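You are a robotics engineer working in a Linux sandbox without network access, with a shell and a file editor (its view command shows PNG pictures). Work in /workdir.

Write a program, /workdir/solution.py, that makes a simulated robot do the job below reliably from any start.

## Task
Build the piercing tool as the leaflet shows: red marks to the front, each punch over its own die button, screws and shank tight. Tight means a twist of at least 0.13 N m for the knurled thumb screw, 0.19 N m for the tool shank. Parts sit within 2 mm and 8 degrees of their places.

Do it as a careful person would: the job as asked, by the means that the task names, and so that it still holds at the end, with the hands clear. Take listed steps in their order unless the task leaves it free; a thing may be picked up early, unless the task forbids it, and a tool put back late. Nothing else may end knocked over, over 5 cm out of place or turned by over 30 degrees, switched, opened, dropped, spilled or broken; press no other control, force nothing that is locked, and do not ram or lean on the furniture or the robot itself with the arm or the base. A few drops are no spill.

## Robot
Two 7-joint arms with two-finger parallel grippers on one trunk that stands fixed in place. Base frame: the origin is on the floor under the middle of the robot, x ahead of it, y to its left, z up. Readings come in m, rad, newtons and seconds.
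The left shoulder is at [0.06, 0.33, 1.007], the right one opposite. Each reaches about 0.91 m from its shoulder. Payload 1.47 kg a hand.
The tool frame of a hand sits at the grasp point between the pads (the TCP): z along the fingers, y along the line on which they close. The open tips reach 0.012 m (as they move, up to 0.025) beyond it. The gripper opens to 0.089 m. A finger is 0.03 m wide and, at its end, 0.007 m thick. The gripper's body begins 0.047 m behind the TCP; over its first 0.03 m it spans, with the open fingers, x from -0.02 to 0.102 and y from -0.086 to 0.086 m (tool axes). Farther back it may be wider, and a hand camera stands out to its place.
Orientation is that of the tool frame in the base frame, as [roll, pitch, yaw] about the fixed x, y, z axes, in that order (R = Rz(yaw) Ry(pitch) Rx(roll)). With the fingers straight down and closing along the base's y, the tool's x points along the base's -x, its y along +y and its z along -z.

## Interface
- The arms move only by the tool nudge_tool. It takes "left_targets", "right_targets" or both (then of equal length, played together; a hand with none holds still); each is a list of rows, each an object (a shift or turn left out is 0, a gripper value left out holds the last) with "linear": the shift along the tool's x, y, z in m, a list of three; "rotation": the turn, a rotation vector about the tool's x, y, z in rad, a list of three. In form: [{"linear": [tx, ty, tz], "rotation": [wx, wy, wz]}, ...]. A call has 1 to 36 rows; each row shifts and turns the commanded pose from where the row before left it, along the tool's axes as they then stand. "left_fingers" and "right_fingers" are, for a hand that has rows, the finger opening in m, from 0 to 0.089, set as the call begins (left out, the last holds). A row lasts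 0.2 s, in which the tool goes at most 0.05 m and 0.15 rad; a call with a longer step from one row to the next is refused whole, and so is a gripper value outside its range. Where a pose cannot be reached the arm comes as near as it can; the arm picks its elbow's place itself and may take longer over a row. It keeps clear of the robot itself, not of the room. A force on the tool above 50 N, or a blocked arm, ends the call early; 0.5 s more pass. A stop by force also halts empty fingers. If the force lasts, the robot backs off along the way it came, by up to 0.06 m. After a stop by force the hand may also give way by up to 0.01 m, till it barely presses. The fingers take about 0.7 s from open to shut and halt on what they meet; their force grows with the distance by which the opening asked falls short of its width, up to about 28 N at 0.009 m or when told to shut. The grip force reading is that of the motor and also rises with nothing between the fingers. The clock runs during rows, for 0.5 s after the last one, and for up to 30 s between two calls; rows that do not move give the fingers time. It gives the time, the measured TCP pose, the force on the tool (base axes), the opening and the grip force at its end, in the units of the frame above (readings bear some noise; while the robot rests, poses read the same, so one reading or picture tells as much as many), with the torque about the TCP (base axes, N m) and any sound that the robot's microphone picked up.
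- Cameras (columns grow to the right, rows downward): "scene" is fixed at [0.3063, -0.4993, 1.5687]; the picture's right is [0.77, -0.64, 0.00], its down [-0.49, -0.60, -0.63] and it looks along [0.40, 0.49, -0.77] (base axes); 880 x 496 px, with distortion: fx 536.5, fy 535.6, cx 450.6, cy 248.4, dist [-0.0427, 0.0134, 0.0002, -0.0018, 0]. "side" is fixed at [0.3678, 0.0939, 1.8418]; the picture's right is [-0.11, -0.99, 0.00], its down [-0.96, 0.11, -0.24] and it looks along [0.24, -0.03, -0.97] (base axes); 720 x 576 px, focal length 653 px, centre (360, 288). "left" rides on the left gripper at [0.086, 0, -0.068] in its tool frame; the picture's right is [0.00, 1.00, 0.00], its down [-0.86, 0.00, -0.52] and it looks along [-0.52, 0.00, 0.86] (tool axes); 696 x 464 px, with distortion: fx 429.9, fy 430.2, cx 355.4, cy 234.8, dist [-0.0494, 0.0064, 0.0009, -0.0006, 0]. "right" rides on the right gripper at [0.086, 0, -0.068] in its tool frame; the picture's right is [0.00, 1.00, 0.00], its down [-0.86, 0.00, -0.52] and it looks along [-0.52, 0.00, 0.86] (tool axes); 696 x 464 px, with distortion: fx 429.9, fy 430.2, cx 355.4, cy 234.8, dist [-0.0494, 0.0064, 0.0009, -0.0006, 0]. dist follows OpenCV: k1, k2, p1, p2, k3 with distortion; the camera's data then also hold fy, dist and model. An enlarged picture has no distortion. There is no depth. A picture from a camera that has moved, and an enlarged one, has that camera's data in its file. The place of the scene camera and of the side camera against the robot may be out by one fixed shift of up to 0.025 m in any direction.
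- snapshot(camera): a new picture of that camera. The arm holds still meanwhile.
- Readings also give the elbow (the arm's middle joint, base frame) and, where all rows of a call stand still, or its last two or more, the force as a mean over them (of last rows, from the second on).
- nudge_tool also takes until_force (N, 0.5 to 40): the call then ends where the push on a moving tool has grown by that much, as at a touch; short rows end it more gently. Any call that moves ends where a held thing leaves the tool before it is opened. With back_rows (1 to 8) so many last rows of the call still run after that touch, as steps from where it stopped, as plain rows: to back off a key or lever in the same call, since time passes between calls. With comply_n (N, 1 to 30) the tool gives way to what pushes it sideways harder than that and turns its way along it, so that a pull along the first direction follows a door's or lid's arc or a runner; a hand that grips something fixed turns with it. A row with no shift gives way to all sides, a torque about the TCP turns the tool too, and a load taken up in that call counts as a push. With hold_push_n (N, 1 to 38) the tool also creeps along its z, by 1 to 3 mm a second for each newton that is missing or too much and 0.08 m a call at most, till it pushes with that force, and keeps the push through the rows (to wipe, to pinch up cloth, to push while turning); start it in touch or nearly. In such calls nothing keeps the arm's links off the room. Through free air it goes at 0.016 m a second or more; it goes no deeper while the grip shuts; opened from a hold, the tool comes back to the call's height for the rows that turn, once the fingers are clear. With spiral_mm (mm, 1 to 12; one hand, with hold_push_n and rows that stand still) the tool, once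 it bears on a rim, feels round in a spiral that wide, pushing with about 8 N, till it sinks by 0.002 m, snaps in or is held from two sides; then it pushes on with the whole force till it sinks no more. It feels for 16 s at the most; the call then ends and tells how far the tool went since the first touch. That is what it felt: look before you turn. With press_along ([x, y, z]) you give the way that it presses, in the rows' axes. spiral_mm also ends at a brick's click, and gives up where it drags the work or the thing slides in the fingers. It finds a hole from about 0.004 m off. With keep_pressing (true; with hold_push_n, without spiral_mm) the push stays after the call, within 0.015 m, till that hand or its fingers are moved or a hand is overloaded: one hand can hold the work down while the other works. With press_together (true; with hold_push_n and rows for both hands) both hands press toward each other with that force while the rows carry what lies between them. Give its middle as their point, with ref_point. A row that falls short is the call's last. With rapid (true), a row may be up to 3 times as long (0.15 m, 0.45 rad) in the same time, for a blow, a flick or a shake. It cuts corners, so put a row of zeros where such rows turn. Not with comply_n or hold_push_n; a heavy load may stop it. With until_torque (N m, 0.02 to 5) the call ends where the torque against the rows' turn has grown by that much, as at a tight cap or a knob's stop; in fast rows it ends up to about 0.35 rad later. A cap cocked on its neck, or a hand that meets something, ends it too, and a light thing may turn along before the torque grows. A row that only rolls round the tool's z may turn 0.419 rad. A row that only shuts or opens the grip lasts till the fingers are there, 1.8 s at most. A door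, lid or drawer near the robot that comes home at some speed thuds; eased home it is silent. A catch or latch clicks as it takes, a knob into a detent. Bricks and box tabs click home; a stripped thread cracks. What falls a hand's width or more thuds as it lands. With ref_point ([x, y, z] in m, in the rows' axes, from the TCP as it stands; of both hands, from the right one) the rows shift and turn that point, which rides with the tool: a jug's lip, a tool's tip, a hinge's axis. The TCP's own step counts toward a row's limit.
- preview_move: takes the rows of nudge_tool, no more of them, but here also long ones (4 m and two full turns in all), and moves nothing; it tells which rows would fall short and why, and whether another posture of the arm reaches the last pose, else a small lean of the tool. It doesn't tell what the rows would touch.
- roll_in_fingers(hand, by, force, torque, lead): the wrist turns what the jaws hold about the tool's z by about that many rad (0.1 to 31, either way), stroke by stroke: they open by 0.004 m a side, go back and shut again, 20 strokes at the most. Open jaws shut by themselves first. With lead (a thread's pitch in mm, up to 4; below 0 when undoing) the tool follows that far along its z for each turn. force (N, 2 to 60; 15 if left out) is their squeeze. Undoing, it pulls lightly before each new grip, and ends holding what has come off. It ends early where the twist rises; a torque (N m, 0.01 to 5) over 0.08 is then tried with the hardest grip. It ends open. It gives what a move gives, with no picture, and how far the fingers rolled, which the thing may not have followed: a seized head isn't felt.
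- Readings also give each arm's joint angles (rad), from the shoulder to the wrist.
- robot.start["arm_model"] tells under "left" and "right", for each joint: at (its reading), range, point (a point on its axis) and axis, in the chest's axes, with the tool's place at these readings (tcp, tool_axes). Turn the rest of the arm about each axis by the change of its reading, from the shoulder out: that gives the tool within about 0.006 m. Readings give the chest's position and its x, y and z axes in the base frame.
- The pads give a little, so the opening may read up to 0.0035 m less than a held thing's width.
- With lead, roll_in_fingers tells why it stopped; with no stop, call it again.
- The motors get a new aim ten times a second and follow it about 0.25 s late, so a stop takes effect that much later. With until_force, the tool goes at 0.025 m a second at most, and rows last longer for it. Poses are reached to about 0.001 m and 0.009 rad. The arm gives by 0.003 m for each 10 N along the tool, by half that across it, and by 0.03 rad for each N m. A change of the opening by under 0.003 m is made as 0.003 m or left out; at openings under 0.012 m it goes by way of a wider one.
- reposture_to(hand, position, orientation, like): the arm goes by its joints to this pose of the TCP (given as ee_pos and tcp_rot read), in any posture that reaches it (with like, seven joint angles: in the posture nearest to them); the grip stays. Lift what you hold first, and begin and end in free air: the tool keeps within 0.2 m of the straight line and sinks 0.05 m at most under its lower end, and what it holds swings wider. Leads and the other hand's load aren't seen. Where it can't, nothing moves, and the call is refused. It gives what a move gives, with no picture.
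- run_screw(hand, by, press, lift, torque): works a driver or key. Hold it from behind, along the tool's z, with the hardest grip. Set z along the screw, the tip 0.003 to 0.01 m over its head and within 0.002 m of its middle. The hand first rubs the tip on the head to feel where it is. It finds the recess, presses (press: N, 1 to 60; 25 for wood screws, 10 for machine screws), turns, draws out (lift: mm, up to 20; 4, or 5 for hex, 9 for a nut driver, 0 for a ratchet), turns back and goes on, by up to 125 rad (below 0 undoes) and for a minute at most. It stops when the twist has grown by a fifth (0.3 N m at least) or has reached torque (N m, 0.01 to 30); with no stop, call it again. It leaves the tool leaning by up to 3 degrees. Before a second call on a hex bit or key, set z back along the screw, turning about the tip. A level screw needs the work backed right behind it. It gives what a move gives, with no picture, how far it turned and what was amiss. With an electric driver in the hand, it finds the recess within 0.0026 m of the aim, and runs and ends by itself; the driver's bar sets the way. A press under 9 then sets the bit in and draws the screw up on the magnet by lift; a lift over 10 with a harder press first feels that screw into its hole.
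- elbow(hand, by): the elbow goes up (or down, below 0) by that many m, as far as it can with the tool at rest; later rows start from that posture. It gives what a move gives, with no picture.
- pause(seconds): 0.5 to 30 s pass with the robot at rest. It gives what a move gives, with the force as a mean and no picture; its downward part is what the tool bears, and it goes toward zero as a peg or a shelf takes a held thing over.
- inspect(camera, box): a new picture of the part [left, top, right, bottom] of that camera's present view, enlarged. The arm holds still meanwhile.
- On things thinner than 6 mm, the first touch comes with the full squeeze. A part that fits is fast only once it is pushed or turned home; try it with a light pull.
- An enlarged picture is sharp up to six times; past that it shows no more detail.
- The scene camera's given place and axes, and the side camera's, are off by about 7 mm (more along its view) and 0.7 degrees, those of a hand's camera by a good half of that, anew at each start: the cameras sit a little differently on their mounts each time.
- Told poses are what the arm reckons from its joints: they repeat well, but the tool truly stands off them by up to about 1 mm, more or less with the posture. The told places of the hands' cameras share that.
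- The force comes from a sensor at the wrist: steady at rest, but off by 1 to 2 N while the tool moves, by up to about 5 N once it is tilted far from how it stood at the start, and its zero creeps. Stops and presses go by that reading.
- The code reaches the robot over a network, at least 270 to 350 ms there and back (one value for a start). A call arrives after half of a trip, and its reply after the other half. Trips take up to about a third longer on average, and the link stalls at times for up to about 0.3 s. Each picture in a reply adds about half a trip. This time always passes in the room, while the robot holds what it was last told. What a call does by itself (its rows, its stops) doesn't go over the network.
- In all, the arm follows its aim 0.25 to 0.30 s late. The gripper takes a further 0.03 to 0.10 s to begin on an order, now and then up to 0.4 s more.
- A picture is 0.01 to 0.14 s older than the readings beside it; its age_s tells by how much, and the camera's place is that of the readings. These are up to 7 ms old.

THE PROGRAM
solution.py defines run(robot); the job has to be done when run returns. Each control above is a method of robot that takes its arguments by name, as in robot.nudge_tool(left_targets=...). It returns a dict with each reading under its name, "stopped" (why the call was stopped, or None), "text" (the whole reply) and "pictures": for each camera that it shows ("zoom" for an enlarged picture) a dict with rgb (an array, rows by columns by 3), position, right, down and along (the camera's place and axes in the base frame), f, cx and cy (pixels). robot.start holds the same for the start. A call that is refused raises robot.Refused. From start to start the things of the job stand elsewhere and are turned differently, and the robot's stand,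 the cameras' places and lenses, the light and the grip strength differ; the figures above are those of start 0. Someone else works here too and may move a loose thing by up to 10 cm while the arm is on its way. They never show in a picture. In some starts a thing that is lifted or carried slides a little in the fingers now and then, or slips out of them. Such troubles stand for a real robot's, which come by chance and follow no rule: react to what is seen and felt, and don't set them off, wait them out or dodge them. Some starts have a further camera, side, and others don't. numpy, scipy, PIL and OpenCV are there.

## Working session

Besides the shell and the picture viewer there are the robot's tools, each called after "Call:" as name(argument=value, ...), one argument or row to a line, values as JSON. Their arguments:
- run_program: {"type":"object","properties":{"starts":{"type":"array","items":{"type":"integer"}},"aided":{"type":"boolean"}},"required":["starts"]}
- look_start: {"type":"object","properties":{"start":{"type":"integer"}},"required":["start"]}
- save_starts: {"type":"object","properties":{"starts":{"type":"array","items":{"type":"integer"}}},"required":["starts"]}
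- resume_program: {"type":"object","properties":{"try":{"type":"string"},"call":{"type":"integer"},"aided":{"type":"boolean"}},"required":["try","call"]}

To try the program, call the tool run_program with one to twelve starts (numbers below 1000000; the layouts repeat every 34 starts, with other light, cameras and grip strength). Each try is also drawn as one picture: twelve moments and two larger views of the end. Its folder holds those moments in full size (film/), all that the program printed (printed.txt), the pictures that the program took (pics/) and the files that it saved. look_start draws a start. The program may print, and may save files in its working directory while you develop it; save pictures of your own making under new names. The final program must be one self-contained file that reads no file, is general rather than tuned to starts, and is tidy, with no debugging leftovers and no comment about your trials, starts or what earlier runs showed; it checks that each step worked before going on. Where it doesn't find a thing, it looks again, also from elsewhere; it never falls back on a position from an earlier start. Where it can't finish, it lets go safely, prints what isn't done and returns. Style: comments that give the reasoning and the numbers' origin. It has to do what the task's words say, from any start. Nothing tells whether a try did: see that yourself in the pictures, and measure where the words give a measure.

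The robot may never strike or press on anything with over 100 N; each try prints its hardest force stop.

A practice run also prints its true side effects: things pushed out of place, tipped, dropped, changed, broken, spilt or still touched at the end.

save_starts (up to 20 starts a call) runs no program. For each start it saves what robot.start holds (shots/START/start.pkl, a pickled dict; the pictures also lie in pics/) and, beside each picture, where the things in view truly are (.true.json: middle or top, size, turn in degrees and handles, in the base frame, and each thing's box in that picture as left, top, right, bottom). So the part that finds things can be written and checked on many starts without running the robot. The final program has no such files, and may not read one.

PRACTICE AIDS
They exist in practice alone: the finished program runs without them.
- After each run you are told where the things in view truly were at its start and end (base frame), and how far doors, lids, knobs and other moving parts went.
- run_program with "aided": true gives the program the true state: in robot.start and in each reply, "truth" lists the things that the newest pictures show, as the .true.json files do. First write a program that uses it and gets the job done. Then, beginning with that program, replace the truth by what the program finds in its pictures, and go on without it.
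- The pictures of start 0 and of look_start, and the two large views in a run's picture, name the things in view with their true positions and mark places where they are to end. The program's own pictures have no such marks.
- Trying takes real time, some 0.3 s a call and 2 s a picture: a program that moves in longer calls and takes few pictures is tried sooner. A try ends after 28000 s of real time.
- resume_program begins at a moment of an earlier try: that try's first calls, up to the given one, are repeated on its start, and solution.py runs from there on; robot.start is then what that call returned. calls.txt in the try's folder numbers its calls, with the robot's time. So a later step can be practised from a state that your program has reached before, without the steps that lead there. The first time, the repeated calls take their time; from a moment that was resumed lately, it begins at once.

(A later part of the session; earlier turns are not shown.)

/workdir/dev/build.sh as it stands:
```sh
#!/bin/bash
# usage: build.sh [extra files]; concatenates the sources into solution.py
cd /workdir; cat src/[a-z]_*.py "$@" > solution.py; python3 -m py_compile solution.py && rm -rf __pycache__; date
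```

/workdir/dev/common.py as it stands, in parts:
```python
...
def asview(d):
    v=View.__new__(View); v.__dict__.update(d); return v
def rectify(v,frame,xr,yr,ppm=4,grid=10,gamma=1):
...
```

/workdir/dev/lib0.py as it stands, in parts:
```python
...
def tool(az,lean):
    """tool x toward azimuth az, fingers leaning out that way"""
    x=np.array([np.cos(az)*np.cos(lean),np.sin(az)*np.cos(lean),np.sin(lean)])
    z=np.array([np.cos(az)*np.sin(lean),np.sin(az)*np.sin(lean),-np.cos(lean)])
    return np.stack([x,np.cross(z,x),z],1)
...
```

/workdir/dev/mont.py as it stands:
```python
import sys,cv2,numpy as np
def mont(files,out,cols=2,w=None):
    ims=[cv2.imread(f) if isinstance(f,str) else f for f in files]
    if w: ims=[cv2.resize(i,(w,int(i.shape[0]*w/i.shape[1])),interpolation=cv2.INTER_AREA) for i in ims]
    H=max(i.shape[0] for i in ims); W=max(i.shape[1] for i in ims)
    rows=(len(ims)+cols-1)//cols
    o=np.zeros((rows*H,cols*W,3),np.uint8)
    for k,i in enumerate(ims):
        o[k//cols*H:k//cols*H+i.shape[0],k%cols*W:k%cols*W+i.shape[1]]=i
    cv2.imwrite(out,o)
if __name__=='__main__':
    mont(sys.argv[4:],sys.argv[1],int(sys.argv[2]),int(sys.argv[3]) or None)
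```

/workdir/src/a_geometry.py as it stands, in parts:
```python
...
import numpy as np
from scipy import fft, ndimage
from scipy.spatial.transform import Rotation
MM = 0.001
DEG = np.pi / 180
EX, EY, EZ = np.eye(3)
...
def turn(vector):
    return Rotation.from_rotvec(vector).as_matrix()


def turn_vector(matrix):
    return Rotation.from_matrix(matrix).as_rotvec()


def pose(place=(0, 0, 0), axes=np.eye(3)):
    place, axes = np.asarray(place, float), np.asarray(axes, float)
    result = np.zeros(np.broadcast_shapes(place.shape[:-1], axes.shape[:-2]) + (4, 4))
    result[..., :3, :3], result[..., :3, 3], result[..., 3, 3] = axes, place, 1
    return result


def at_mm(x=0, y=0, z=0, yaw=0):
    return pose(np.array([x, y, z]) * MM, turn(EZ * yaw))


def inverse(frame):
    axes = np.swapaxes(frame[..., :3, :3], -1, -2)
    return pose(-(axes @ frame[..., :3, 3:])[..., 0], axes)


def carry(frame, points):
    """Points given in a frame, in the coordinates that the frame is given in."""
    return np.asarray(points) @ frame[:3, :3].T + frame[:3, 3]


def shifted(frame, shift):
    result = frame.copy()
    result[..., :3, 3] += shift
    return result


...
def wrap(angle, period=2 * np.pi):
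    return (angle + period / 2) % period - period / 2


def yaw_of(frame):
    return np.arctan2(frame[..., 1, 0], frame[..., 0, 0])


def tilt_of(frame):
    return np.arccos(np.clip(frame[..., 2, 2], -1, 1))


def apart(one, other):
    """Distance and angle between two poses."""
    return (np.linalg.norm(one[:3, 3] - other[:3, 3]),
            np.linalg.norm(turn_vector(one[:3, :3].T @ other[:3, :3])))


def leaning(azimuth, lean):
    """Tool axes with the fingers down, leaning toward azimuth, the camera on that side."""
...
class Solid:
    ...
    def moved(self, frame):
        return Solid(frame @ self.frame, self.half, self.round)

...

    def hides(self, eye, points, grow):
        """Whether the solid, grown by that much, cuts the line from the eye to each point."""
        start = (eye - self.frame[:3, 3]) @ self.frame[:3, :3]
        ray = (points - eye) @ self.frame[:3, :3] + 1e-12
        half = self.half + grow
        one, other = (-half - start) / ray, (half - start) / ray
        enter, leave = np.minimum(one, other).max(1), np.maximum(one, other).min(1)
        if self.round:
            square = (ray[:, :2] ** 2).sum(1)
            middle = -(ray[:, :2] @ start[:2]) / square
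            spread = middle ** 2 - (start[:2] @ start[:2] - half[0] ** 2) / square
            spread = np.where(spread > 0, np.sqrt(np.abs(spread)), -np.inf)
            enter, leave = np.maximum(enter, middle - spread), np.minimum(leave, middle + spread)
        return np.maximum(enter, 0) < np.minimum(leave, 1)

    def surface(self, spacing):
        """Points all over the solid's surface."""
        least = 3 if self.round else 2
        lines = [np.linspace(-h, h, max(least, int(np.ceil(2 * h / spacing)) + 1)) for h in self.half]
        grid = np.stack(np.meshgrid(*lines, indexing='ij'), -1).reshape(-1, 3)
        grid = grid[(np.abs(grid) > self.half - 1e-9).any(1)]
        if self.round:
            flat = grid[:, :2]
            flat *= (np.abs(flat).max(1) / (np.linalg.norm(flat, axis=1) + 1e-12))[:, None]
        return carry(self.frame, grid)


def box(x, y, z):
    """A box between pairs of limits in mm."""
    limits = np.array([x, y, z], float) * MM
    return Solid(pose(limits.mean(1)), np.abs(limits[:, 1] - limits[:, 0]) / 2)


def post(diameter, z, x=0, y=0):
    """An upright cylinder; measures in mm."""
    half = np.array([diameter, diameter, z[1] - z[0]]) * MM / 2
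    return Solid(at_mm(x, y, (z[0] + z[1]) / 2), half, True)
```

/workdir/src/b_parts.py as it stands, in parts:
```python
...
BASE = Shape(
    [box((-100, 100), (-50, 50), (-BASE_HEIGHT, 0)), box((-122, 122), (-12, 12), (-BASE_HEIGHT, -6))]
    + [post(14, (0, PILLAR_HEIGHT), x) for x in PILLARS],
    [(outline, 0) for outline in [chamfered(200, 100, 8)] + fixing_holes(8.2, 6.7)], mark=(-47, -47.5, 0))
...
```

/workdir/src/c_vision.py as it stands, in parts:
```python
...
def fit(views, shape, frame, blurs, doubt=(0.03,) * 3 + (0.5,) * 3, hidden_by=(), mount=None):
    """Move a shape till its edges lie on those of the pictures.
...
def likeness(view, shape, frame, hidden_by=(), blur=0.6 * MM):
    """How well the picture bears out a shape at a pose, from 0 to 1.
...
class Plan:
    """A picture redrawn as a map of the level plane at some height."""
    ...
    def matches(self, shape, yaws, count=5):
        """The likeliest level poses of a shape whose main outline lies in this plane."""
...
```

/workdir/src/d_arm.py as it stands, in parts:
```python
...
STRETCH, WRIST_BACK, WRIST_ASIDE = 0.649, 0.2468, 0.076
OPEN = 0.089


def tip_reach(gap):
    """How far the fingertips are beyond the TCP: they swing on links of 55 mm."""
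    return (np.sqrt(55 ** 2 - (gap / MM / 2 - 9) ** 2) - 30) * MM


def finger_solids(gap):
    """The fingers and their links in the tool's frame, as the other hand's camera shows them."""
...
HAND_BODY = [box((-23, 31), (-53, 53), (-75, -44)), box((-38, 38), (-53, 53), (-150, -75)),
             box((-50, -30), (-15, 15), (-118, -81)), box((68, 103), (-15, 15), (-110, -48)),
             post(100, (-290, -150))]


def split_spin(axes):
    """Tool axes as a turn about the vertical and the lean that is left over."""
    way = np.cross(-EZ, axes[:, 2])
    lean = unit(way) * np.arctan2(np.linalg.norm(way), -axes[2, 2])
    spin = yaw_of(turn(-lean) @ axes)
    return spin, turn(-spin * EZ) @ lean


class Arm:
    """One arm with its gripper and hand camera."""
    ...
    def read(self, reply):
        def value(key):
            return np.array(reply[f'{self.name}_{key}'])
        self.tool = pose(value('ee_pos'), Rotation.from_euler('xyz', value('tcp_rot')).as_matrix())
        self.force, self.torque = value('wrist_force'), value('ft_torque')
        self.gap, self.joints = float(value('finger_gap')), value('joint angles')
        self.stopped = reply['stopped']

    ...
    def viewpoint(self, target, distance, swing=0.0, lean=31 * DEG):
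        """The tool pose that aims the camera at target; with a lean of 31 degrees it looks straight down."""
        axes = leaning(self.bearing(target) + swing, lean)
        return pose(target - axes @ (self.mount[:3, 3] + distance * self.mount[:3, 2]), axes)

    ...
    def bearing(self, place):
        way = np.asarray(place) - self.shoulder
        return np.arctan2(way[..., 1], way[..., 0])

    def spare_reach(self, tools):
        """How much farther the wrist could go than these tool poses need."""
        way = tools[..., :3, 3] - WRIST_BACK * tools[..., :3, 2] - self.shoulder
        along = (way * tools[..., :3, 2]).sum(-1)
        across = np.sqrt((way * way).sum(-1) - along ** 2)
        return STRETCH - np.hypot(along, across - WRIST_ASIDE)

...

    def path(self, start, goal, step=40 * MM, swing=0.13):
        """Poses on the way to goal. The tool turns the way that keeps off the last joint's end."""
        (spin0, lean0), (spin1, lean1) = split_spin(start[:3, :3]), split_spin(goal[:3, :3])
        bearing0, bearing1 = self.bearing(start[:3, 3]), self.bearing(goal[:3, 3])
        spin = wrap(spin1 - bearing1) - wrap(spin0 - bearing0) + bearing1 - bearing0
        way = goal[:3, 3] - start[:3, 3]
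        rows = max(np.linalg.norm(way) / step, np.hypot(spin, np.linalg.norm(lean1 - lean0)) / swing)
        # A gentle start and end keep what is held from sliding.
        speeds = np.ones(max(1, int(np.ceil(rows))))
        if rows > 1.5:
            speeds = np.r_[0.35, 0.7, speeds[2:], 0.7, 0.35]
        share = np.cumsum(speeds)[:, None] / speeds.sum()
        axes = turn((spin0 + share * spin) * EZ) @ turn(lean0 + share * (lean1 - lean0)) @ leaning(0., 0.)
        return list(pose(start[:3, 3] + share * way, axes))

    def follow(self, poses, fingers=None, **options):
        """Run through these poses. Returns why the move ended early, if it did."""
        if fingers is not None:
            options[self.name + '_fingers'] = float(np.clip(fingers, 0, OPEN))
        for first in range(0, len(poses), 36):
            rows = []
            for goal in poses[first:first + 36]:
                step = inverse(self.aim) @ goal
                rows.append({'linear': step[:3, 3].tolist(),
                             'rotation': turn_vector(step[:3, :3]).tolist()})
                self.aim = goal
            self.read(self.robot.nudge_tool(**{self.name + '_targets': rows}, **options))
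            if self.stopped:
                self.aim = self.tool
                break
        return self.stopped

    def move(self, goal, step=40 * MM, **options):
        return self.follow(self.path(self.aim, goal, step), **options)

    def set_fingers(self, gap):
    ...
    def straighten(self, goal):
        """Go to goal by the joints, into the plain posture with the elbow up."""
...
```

View /workdir/v/top1.png

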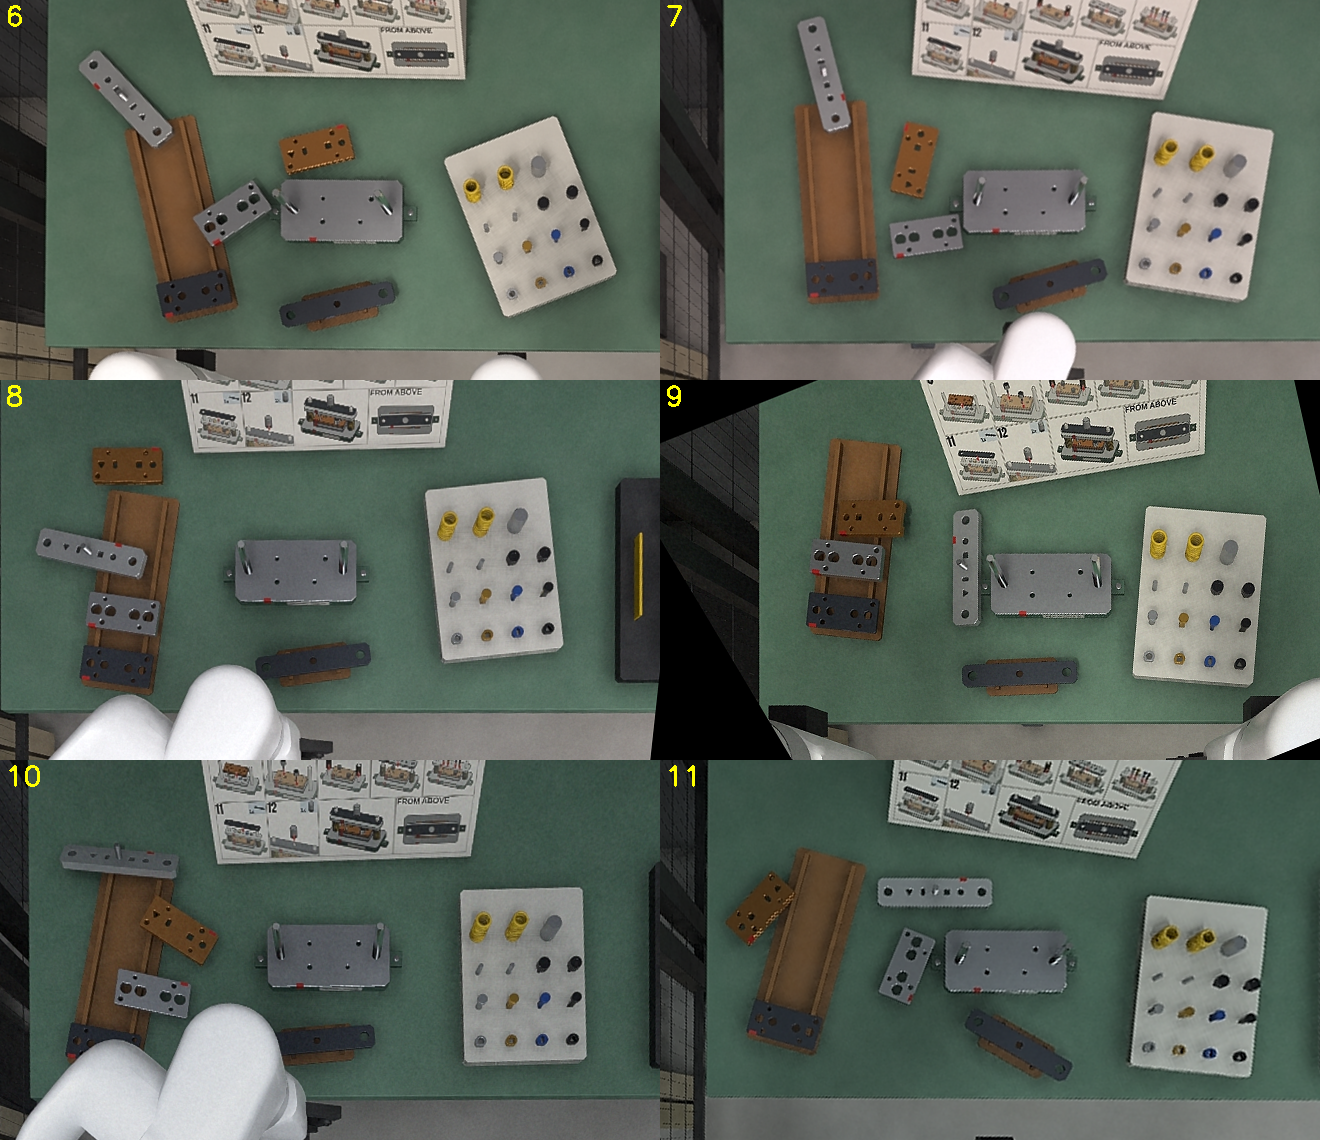

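View /workdir/v/top2.png

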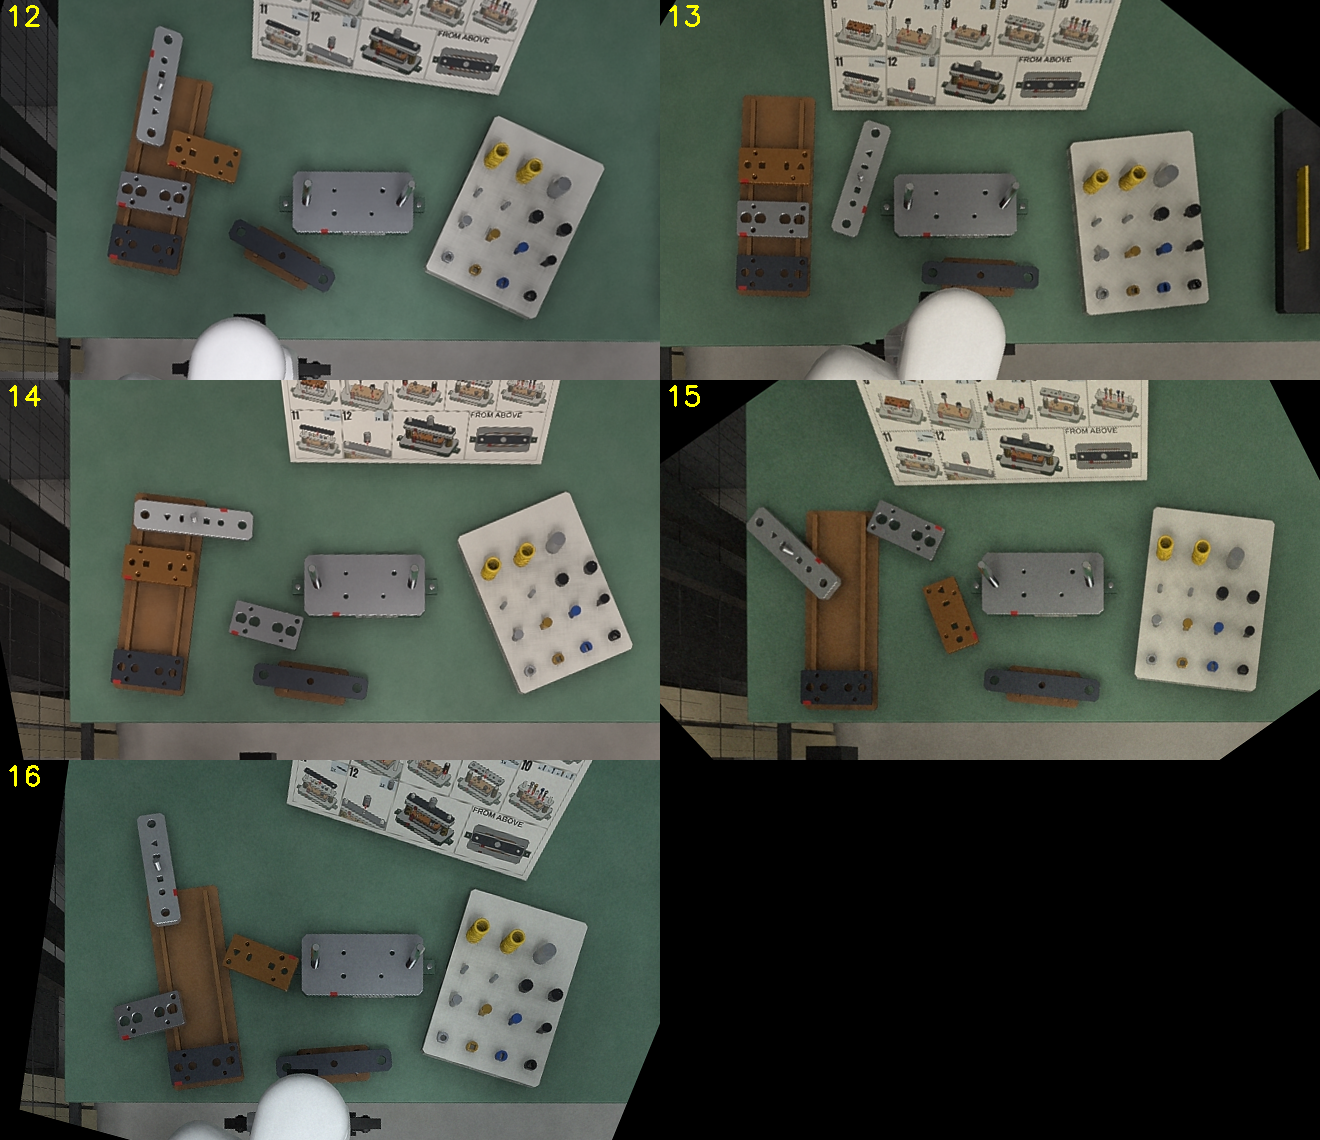

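```bash
cd /workdir; python3 - <<'E'
import re
p='src/a_geometry.py'; s=open(p).read()
s=s.replace("from scipy import fft, ndimage","from scipy import ndimage")
old=s[s.index("    def hides(self"):s.index("    def surface(self")]
new='''    def cut(self, starts, rays, grow=0.0):
        """At what share of their length rays enter and leave the solid, grown by that much."""
        start = (starts - self.frame[:3, 3]) @ self.frame[:3, :3]
        ray = rays @ self.frame[:3, :3] + 1e-9
        half = self.half + grow
        one, other = (-half - start) / ray, (half - start) / ray
        enter, leave = np.minimum(one, other).max(-1), np.maximum(one, other).min(-1)
        if self.round:
            start, ray = start[..., :2], ray[..., :2]
            square = (ray ** 2).sum(-1)
            middle = -(ray * start).sum(-1) / square
            spread = middle ** 2 - ((start ** 2).sum(-1) - half[0] ** 2) / square
            spread = np.where(spread > 0, np.sqrt(np.abs(spread)), -np.inf)
            enter, leave = np.maximum(enter, middle - spread), np.minimum(leave, middle + spread)
        return enter, leave

    def hides(self, eye, points, grow):
        enter, leave = self.cut(eye, points - eye, grow)
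        return np.maximum(enter, 0) < np.minimum(leave, 1)

'''
s=s.replace(old,new)
s+='''

class Relief:
    """The height of all that stands on the table, on a grid of 1 mm.

    What lies above the relief can be reached, and left again, straight from above.
    """
    CORNER, SIZE = np.array([0.25, -0.75]), np.array([900, 1500])

    def __init__(self, solids, floor):
        heights = np.full(self.SIZE, floor, np.float32)
        for solid in solids:
            middle = solid.frame[:2, 3] - self.CORNER
            extent = np.abs(solid.frame[:2, :3]) @ solid.half
            low, high = np.clip(np.array([middle - extent, middle + extent]) / MM + [[0], [2]],
                                0, self.SIZE).astype(int)
            cells = np.moveaxis(np.mgrid[low[0]:high[0], low[1]:high[1]], 0, -1)
            enter, leave = solid.cut(np.insert(cells * MM + self.CORNER, 2, 0, -1), EZ)
            patch = heights[low[0]:high[0], low[1]:high[1]]
            np.maximum(patch, np.where(enter < leave, leave, floor), out=patch)
        self.widened = {0: heights}

    def rise(self, frames, points, clearance):
        """How far each frame must rise for its points to clear all within so many mm sideways."""
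        if clearance not in self.widened:
            # A square and a diamond together widen by a regular octagon.
            square = round(0.41 * clearance)
            heights = cv2.dilate(self.widened[0], np.ones((2 * square + 1,) * 2))
            self.widened[clearance] = cv2.dilate(
                heights, cv2.getStructuringElement(cv2.MORPH_CROSS, (3, 3)), iterations=clearance - square)
        grid = (shifted(frames, -np.r_[self.CORNER, 0]).reshape(-1, 4, 4)[:, :3] / MM).astype(np.float32)
        points = np.insert(points, 3, 1, 1).T.astype(np.float32)
        result = np.zeros(len(grid))
        for first in range(0, len(grid), 100):
            x, y, z = np.swapaxes(grid[first:first + 100] @ points, 0, 1)
            under = cv2.remap(self.widened[clearance], y, x, cv2.INTER_NEAREST, borderMode=cv2.BORDER_REPLICATE)
            result[first:first + 100] = (under - z * MM).max(1)
        return result.reshape(frames.shape[:-2])
'''
open(p,'w').write(s)

p='src/d_arm.py'; s=open(p).read()
old=s[s.index("    def path(self"):s.index("    def follow(self")]
new='''    def between(self, start, goal):
        """The way to goal as a function of its share, and the rows that it takes at full pace.

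        The tool turns the way round that keeps off the last joint's end.
        """
        (spin0, lean0), (spin1, lean1) = split_spin(start[:3, :3]), split_spin(goal[:3, :3])
        bearing0, bearing1 = self.bearing(start[:3, 3]), self.bearing(goal[:3, 3])
        spin = wrap(spin1 - bearing1) - wrap(spin0 - bearing0) + bearing1 - bearing0
        way = goal[:3, 3] - start[:3, 3]

        def poses(shares):
            shares = shares[:, None]
            axes = turn((spin0 + shares * spin) * EZ) @ turn(lean0 + shares * (lean1 - lean0))
            return pose(start[:3, 3] + shares * way, axes @ leaning(0., 0.))
        return poses, max(np.linalg.norm(way) / STEP, np.hypot(spin, np.linalg.norm(lean1 - lean0)) / SWING)

    def path(self, start, goal, pace=1.0):
        poses, rows = self.between(start, goal)
        return list(poses(eased(rows / pace)))

    def path_over(self, goal, relief, points):
        """Up, across and down to goal, no higher than these points of the tool need to clear the relief."""
        poses, rows = self.between(self.aim, goal)
        shares = np.r_[0, eased(rows)]
        close = np.interp(np.arange(3 * len(shares) - 2) / 3, np.arange(len(shares)), shares)
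        checked, path = poses(close), poses(shares)
        least = checked[:, 2, 3] + relief.rise(checked, points, 12) + 12 * MM
        heights = np.maximum(path[:, 2, 3], ndimage.maximum_filter1d(least, 5, mode='nearest')[::3])
        # No dips, and no slope that a row cannot take.
        heights = np.minimum(np.maximum.accumulate(heights), np.maximum.accumulate(heights[::-1])[::-1])
        count = np.arange(len(heights))
        path[:, 2, 3] = (heights - 0.8 * STEP * np.abs(count - count[:, None])).max(1)
        return self.path(self.aim, path[0]) + list(path[1:]) + self.path(path[-1], goal)

'''
s=s.replace(old,new)
s=s.replace('''    def move(self, goal, step=40 * MM, **options):
        return self.follow(self.path(self.aim, goal, step), **options)
''','''    def move(self, goal, pace=1.0, **options):
        return self.follow(self.path(self.aim, goal, pace) or [goal], **options)
''')
s=s.replace("OPEN = 0.089\n","OPEN = 0.089\n# A row at full pace, within the limits of 0.05 m and 0.15 rad even on a slope.\nSTEP, SWING = 36 * MM, 0.13\n")
s=s.replace('''def split_spin(axes):''','''BODY_POINTS = np.vstack([solid.surface(22 * MM if solid.round else 11 * MM) for solid in HAND_BODY])


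def hand_points(*gaps):
    """Points all over the hand, closer together than the thinnest obstacle, with the fingers at each gap."""
    return np.vstack([BODY_POINTS] + [solid.surface(7 * MM) for gap in gaps for solid in finger_solids(gap)])


def eased(rows):
    """Shares of a way, row by row; a gentle start and end keep what is held from sliding."""
    speeds = np.ones(int(np.ceil(rows - 1e-6)))
    if rows > 1:
        speeds = np.r_[0.35, 0.7, speeds[2:], 0.7, 0.35]
    return np.cumsum(speeds) / max(speeds.sum(), 1)


def split_spin(axes):''').replace("post(100, (-290, -150))]\n\n\nBODY","post(100, (-290, -150))]\nBODY")
open(p,'w').write(s)
E
cat > dev/e4.py <<'E'

def run(robot):
    import pickle,time
    L,R=Arm(robot,'left'),Arm(robot,'right')
    log=[]
    def look(a,tag,pts=None):
        v=a.look(pts); d=dict(vars(v)); d['rgb']=v.rgb.astype(np.uint8); del d['tone']; d['fingers']=None; d['gap']=a.gap; d['mount']=a.told_mount
        log.append((a.name,tag,d)); return v
    def park(a): return pose([0.42,0.38*a.side,1.04],leaning(0.,15*DEG))
    def go(a,goal):
        assert a.spare_reach(goal)>0.0,a.spare_reach(goal)
        a.follow(a.path_over(goal,rel,hand_points(a.gap)))
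        e=apart(a.tool,goal)
        if e[0]>0.003 or a.stopped: print('short',e,a.stopped)
    rel=Relief([],0.88)
    R.straighten(park(R))
    L.straighten(L.viewpoint(np.array([0.68,0.08,0.76]),0.38,20*DEG))
    v=look(L,'first')
    best=[]
    for f in Plan(v,0.762).matches(BASE,np.arange(0,360,4)*DEG,4):
        f,s=fit([v],BASE,f,[3,2,1,0.5],doubt=[0.02]*3+[0.02,0.02,0.2]); best.append((likeness(v,BASE,f),f))
    print([round(b[0],2) for b in best]); base=max(best,key=lambda b:b[0])[1]
    rel=Relief([box((300,1100),(-700,700),(0,825)).moved(pose())]+[s.moved(base) for s in BASE.solids]+[box((880,1200),(-700,700),(0,1010))],0.74)
    for a in (L,R):
        vs=[]
        for off,dist,swing,lean in [((60,0),0.27,40,31),((-60,0),0.27,-35,31),((0,25),0.27,0,62),((0,-35),0.27,0,12)]:
            t=carry(base,np.array([off[0]*a.side,off[1],0])*MM)
            while a.spare_reach(g:=a.viewpoint(t,dist,swing*DEG*a.side,lean*DEG))<0.015: lean+=2
            go(a,g); vs.append(look(a,'base')); print(a.name,lean,np.round(a.joints,2))
        f,s=fit(vs,BASE,base,[3,3,2,1.5,1,0.7,0.5,0.4,0.3,0.3],mount=a.mount)
        d=inverse(a.told_mount)@a.mount
        print(np.round(f[:3,3]*1e3,1),round(yaw_of(f)/DEG,2),round(tilt_of(f)/DEG,2),round(s,2),np.round(d[:3,3]*1e3,1),np.round(turn_vector(d[:3,:3])/DEG,2))
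        if a is L:
            for t in [(0.84,0.10),(0.82,0.38),(0.64,0.38),(0.60,0.12)]:
                t=np.r_[t,0.76]; go(a,a.viewpoint(t,0.36,-a.bearing(t),38*DEG if t[0]>0.7 else 31*DEG)); look(a,'survey')
            go(a,park(a))
        else:
            for t in [(0.80,-0.2),(0.64,-0.24)]:
                t=np.r_[t,0.76]; go(a,a.viewpoint(t,0.36,-a.bearing(t),38*DEG if t[0]>0.7 else 31*DEG)); look(a,'survey')
    pickle.dump((log,robot.start['truth']),open('log.pkl','wb'))
E
dev/build.sh dev/e4.py
```

```text
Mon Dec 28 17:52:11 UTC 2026
```

Call:
run_program(
  starts=[0],
  aided=true,
)

```text
start 0: the program ran to its end; ended at 59 s after 32 calls; force stops 0; side effects: none; picture: runs/009_start0/film.png
truly, at the start (base frame, m): packing plate middle [0.603, 0.369, 0.761], turned -93.0 degrees; die plate middle [0.828, 0.133, 0.746], turned -85.0 degrees; stripper plate middle [0.745, 0.269, 0.755], turned 31.0 degrees; punch holder middle [0.749, 0.463, 0.767], turned 134.0 degrees; backing plate middle [0.555, 0.122, 0.762], turned -84.0 degrees; round die button middle [0.597, -0.129, 0.77], turned -102.0 degrees; round punch middle [0.655, -0.142, 0.772], turned -102.0 degrees; square die button middle [0.587, -0.178, 0.77], turned -102.0 degrees; square punch middle [0.645, -0.191, 0.772], turned -102.0 degrees; oblong die button middle [0.576, -0.227, 0.77], turned -102.0 degrees; oblong punch middle [0.634, -0.24, 0.772], turned -102.0 degrees; triangular die button middle [0.566, -0.276, 0.77], turned -102.0 degrees; triangular punch middle [0.624, -0.288, 0.772], turned -102.0 degrees; dowel pin middle [0.709, -0.153, 0.769], turned -102.0 degrees; die spring middle [0.767, -0.166, 0.792], turned -102.0 degrees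; dowel pin middle [0.698, -0.202, 0.769], turned -102.0 degrees
truly, at the end (base frame, m): packing plate middle [0.603, 0.369, 0.761], turned -93.0 degrees; die plate middle [0.828, 0.133, 0.746], turned -85.0 degrees; stripper plate middle [0.745, 0.269, 0.755], turned 31.0 degrees; punch holder middle [0.749, 0.463, 0.767], turned 134.0 degrees; backing plate middle [0.555, 0.122, 0.762], turned -84.0 degrees; round die button middle [0.597, -0.129, 0.77], turned -102.0 degrees; round punch middle [0.655, -0.142, 0.772], turned -102.0 degrees; square die button middle [0.587, -0.178, 0.77], turned -102.0 degrees; square punch middle [0.645, -0.191, 0.772], turned -102.0 degrees; oblong die button middle [0.576, -0.227, 0.77], turned -102.0 degrees; oblong punch middle [0.634, -0.24, 0.772], turned -102.0 degrees; triangular die button middle [0.566, -0.276, 0.77], turned -102.0 degrees; triangular punch middle [0.624, -0.288, 0.772], turned -102.0 degrees; dowel pin middle [0.709, -0.153, 0.769], turned -102.0 degrees; die spring middle [0.767, -0.166, 0.792], turned -102.0 degrees; dowel pin middle [0.698, -0.202, 0.769], turned -102.0 degrees
[np.float64(0.66), np.float64(0.26), np.float64(0.15), np.float64(0.22)]
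left 31 [ 0.98  0.7  -0.49  1.4  -0.13  0.74  0.92]
left 31 [-0.02  0.46  0.31  1.72  0.39  0.6  -1.02]
left 62 [-0.5   1.1   1.3   2.21  0.56 -1.01 -1.28]
left 12 [ 0.73  0.76 -0.44  1.16  0.35  1.08 -0.17]
[712.6  29.5 763.3] -89.52 0.38 0.81 [-1.4 -0.3  1.1] [ 0.   -0.46 -0.32]
right 31 [ 0.44  0.8   0.43  1.18 -0.87  0.98  1.24]
right 31 [-0.53  0.86  1.12  1.61 -0.61  0.69 -0.4 ]
right 62 [ 0.55  0.55 -0.09  2.23 -0.04 -0.72  0.07]
right 12 [ 0.48  0.84  0.09  0.96 -0.07  1.14  0.03]
[711.3  30.7 761.5] -89.99 0.19 0.82 [-1.8  2.7  2.7] [0.63 0.13 0.25]
```

```bash
cd /workdir; cat >> dev/common.py <<'E'
def loadlog(run):
    log,truth=pickle.load(open(run+'/log.pkl','rb')); out=[]; mounts={}
    for name,tag,d in log:
        v=asview(d); v.rgb=v.rgb.astype(np.float32); v.tone=np.log(cv2.GaussianBlur(v.rgb,(0,0),0.8)+25); v.fingers=finger_solids(v.gap)
        v.told=v.mount.copy(); v.mount=mounts.setdefault(name,v.mount.copy()); v.arm=name; v.tag=tag; out.append(v)
    return out,truth
def fs(f): return '%s yaw %.2f tilt %.2f'%(np.round(f[:3,3]*1e3,1),yaw_of(f)/DEG,tilt_of(f)/DEG)
def ds(a,b):
    d=inverse(a)@b; return '%s %s'%(np.round(d[:3,3]*1e3,2),np.round(turn_vector(d[:3,:3])/DEG,2))
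E
cat > dev/m5.py <<'E'
from common import *
vs,truth=loadlog('runs/009_start0')
for arm in ('left','right'):
  for doubt in ([0.03]*3+[0.5]*3,[0.03]*3+[1e-4,1e-4,0.5]):
    V=[v for v in vs if v.arm==arm and v.tag in('base',)]
    m=V[0].mount; m[:]=V[0].told
    f=at_mm(712,30,762,-90*DEG)
    for k in range(3):
        f,s=fit(V,BASE,f,[3,3,2,1.5,1,0.7,0.5,0.4,0.3,0.3] if k==0 else [0.5,0.4,0.3,0.3,0.3],doubt,mount=m)
        print(arm,fs(f),round(s,2),ds(V[0].told,m))
    for v in V:
        g,s=fit([v],BASE,f,[0.7,0.5,0.3,0.3]); print('    ',ds(f,g),round(s,2))
E
cd /workdir; PYTHONPATH=dev python3 dev/m5.py
```

```text
Traceback (most recent call last):
  File "/workdir/dev/m5.py", line 1, in <module>
    from common import *
  File "/workdir/dev/common.py", line 3, in <module>
    exec(compile(src,'solution_src','exec'))
    ~~~~^^^^^^^^^^^^^^^^^^^^^^^^^^^^^^^^^^^^
  File "solution_src", line 1, in <module>
    import sys,glob,pickle,json,os,time
    ^^^^^^^^^^
ModuleNotFoundError: No module named 'cv2'
```

```bash
cd /workdir; python3 dev/m5.py
```

```text
left [712.6  29.5 763.3] yaw -89.51 tilt 0.39 0.81 [-1.37 -0.36  1.07] [-0.01 -0.46 -0.32]
left [712.6  29.5 763.3] yaw -89.50 tilt 0.39 0.81 [-1.29 -0.48  1.06] [-0.02 -0.47 -0.34]
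left [712.6  29.5 763.3] yaw -89.49 tilt 0.39 0.81 [-1.26 -0.52  1.06] [-0.03 -0.48 -0.34]
     [-0.33  0.19  0.24] [-0.8  -0.55 -0.01] 0.81
     [0.65 0.14 0.14] [-0.54  0.63  0.  ] 0.84
     [ 0.12 -0.17  0.29] [-0.09  0.37  0.1 ] 0.75
     [ 0.01 -0.   -0.34] [-0.76  0.01 -0.  ] 0.83
left [712.6  29.4 763.4] yaw -89.53 tilt 0.00 0.81 [-0.89 -0.82  0.95] [-0.11 -0.55 -0.33]
left [712.7  29.4 763.4] yaw -89.52 tilt 0.00 0.8 [-0.8  -0.94  0.93] [-0.12 -0.57 -0.34]
left [712.7  29.4 763.4] yaw -89.52 tilt 0.00 0.8 [-0.8  -0.96  0.92] [-0.12 -0.57 -0.34]
     [-0.4   0.14  0.37] [-0.61 -0.68  0.01] 0.81
     [0.58 0.07 0.09] [-0.19  0.55  0.02] 0.84
     [ 0.05 -0.29  0.36] [0.18 0.29 0.18] 0.75
     [ 0.   -0.02 -0.32] [-0.53 -0.06 -0.02] 0.83
right [711.2  30.7 761.5] yaw -89.97 tilt 0.15 0.82 [-1.76  2.87  2.72] [0.65 0.12 0.23]
right [711.1  30.6 761.5] yaw -89.90 tilt 0.25 0.81 [-1.81  3.8   2.82] [0.82 0.15 0.17]
right [711.1  30.5 761.5] yaw -89.81 tilt 0.33 0.81 [-1.83  4.53  2.91] [0.95 0.18 0.09]
     [ 0.08  0.16 -0.28] [-0.67  0.19 -0.03] 0.81
     [-0.2  -0.04  0.25] [ 0.45 -0.36 -0.02] 0.86
     [-0.08  0.01 -0.29] [ 0.31 -0.35 -0.1 ] 0.77
     [0.13 0.04 0.08] [-0.58  0.18  0.01] 0.85
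right [711.2  30.7 761.5] yaw -89.97 tilt 0.00 0.82 [-1.84  2.44  2.7 ] [0.55 0.14 0.23]
right [711.1  30.7 761.5] yaw -89.94 tilt 0.00 0.81 [-1.95  3.09  2.75] [0.67 0.16 0.21]
right [711.1  30.7 761.5] yaw -89.91 tilt 0.00 0.81 [-2.03  3.36  2.76] [0.72 0.19 0.18]
     [ 0.13  0.14 -0.18] [-0.7   0.43 -0.02] 0.81
     [-0.16 -0.06  0.16] [ 0.51 -0.36 -0.01] 0.86
     [-0.04 -0.09 -0.07] [ 0.32 -0.21 -0.09] 0.78
     [0.18 0.04 0.03] [-0.55  0.25  0.03] 0.85
```

```bash
cd /workdir; cat > dev/m6.py <<'E'
from common import *
vs,truth=loadlog('runs/009_start0')
out=[]
for arm in ('left','right'):
    V=[v for v in vs if v.arm==arm and v.tag in('base','first','survey')]
    m=V[0].mount
    f,s=fit(V,BASE,at_mm(712,30,762,-90*DEG),[3,3,2,1.5,1,0.7,0.5,0.4]+[0.3]*10,[0.03]*3+[1e-4,1e-4,0.5],mount=m)
    print(arm,fs(f),round(s,2),ds(V[0].told,m))
    v=V[-1] if arm=='right' else V[3]; print(v.gap,tip_reach(v.gap))
    for side in (-1,1):
        fr=v.tool@pose([0,side*v.gap/2,tip_reach(v.gap)],np.array([[1,0,0],[0,0,-1],[0,1,0.]]))
        out.append(rectify(v,fr,(-25,45),(-40,12),ppm=8,grid=5,gamma=0.5))
mont(out,'v/a.png',2)
E
python3 dev/m6.py
```

```text
left [712.7  30.3 763.3] yaw -89.95 tilt 0.00 0.78 [-3.13 -1.14  1.17] [-0.24 -0.25  0.13]
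0.0889 0.012051129592437825
right [711.2  30.8 761.5] yaw -90.03 tilt 0.00 0.81 [-0.64  1.47  2.58] [ 0.36 -0.13  0.3 ]
0.0889 0.012051129592437825
```

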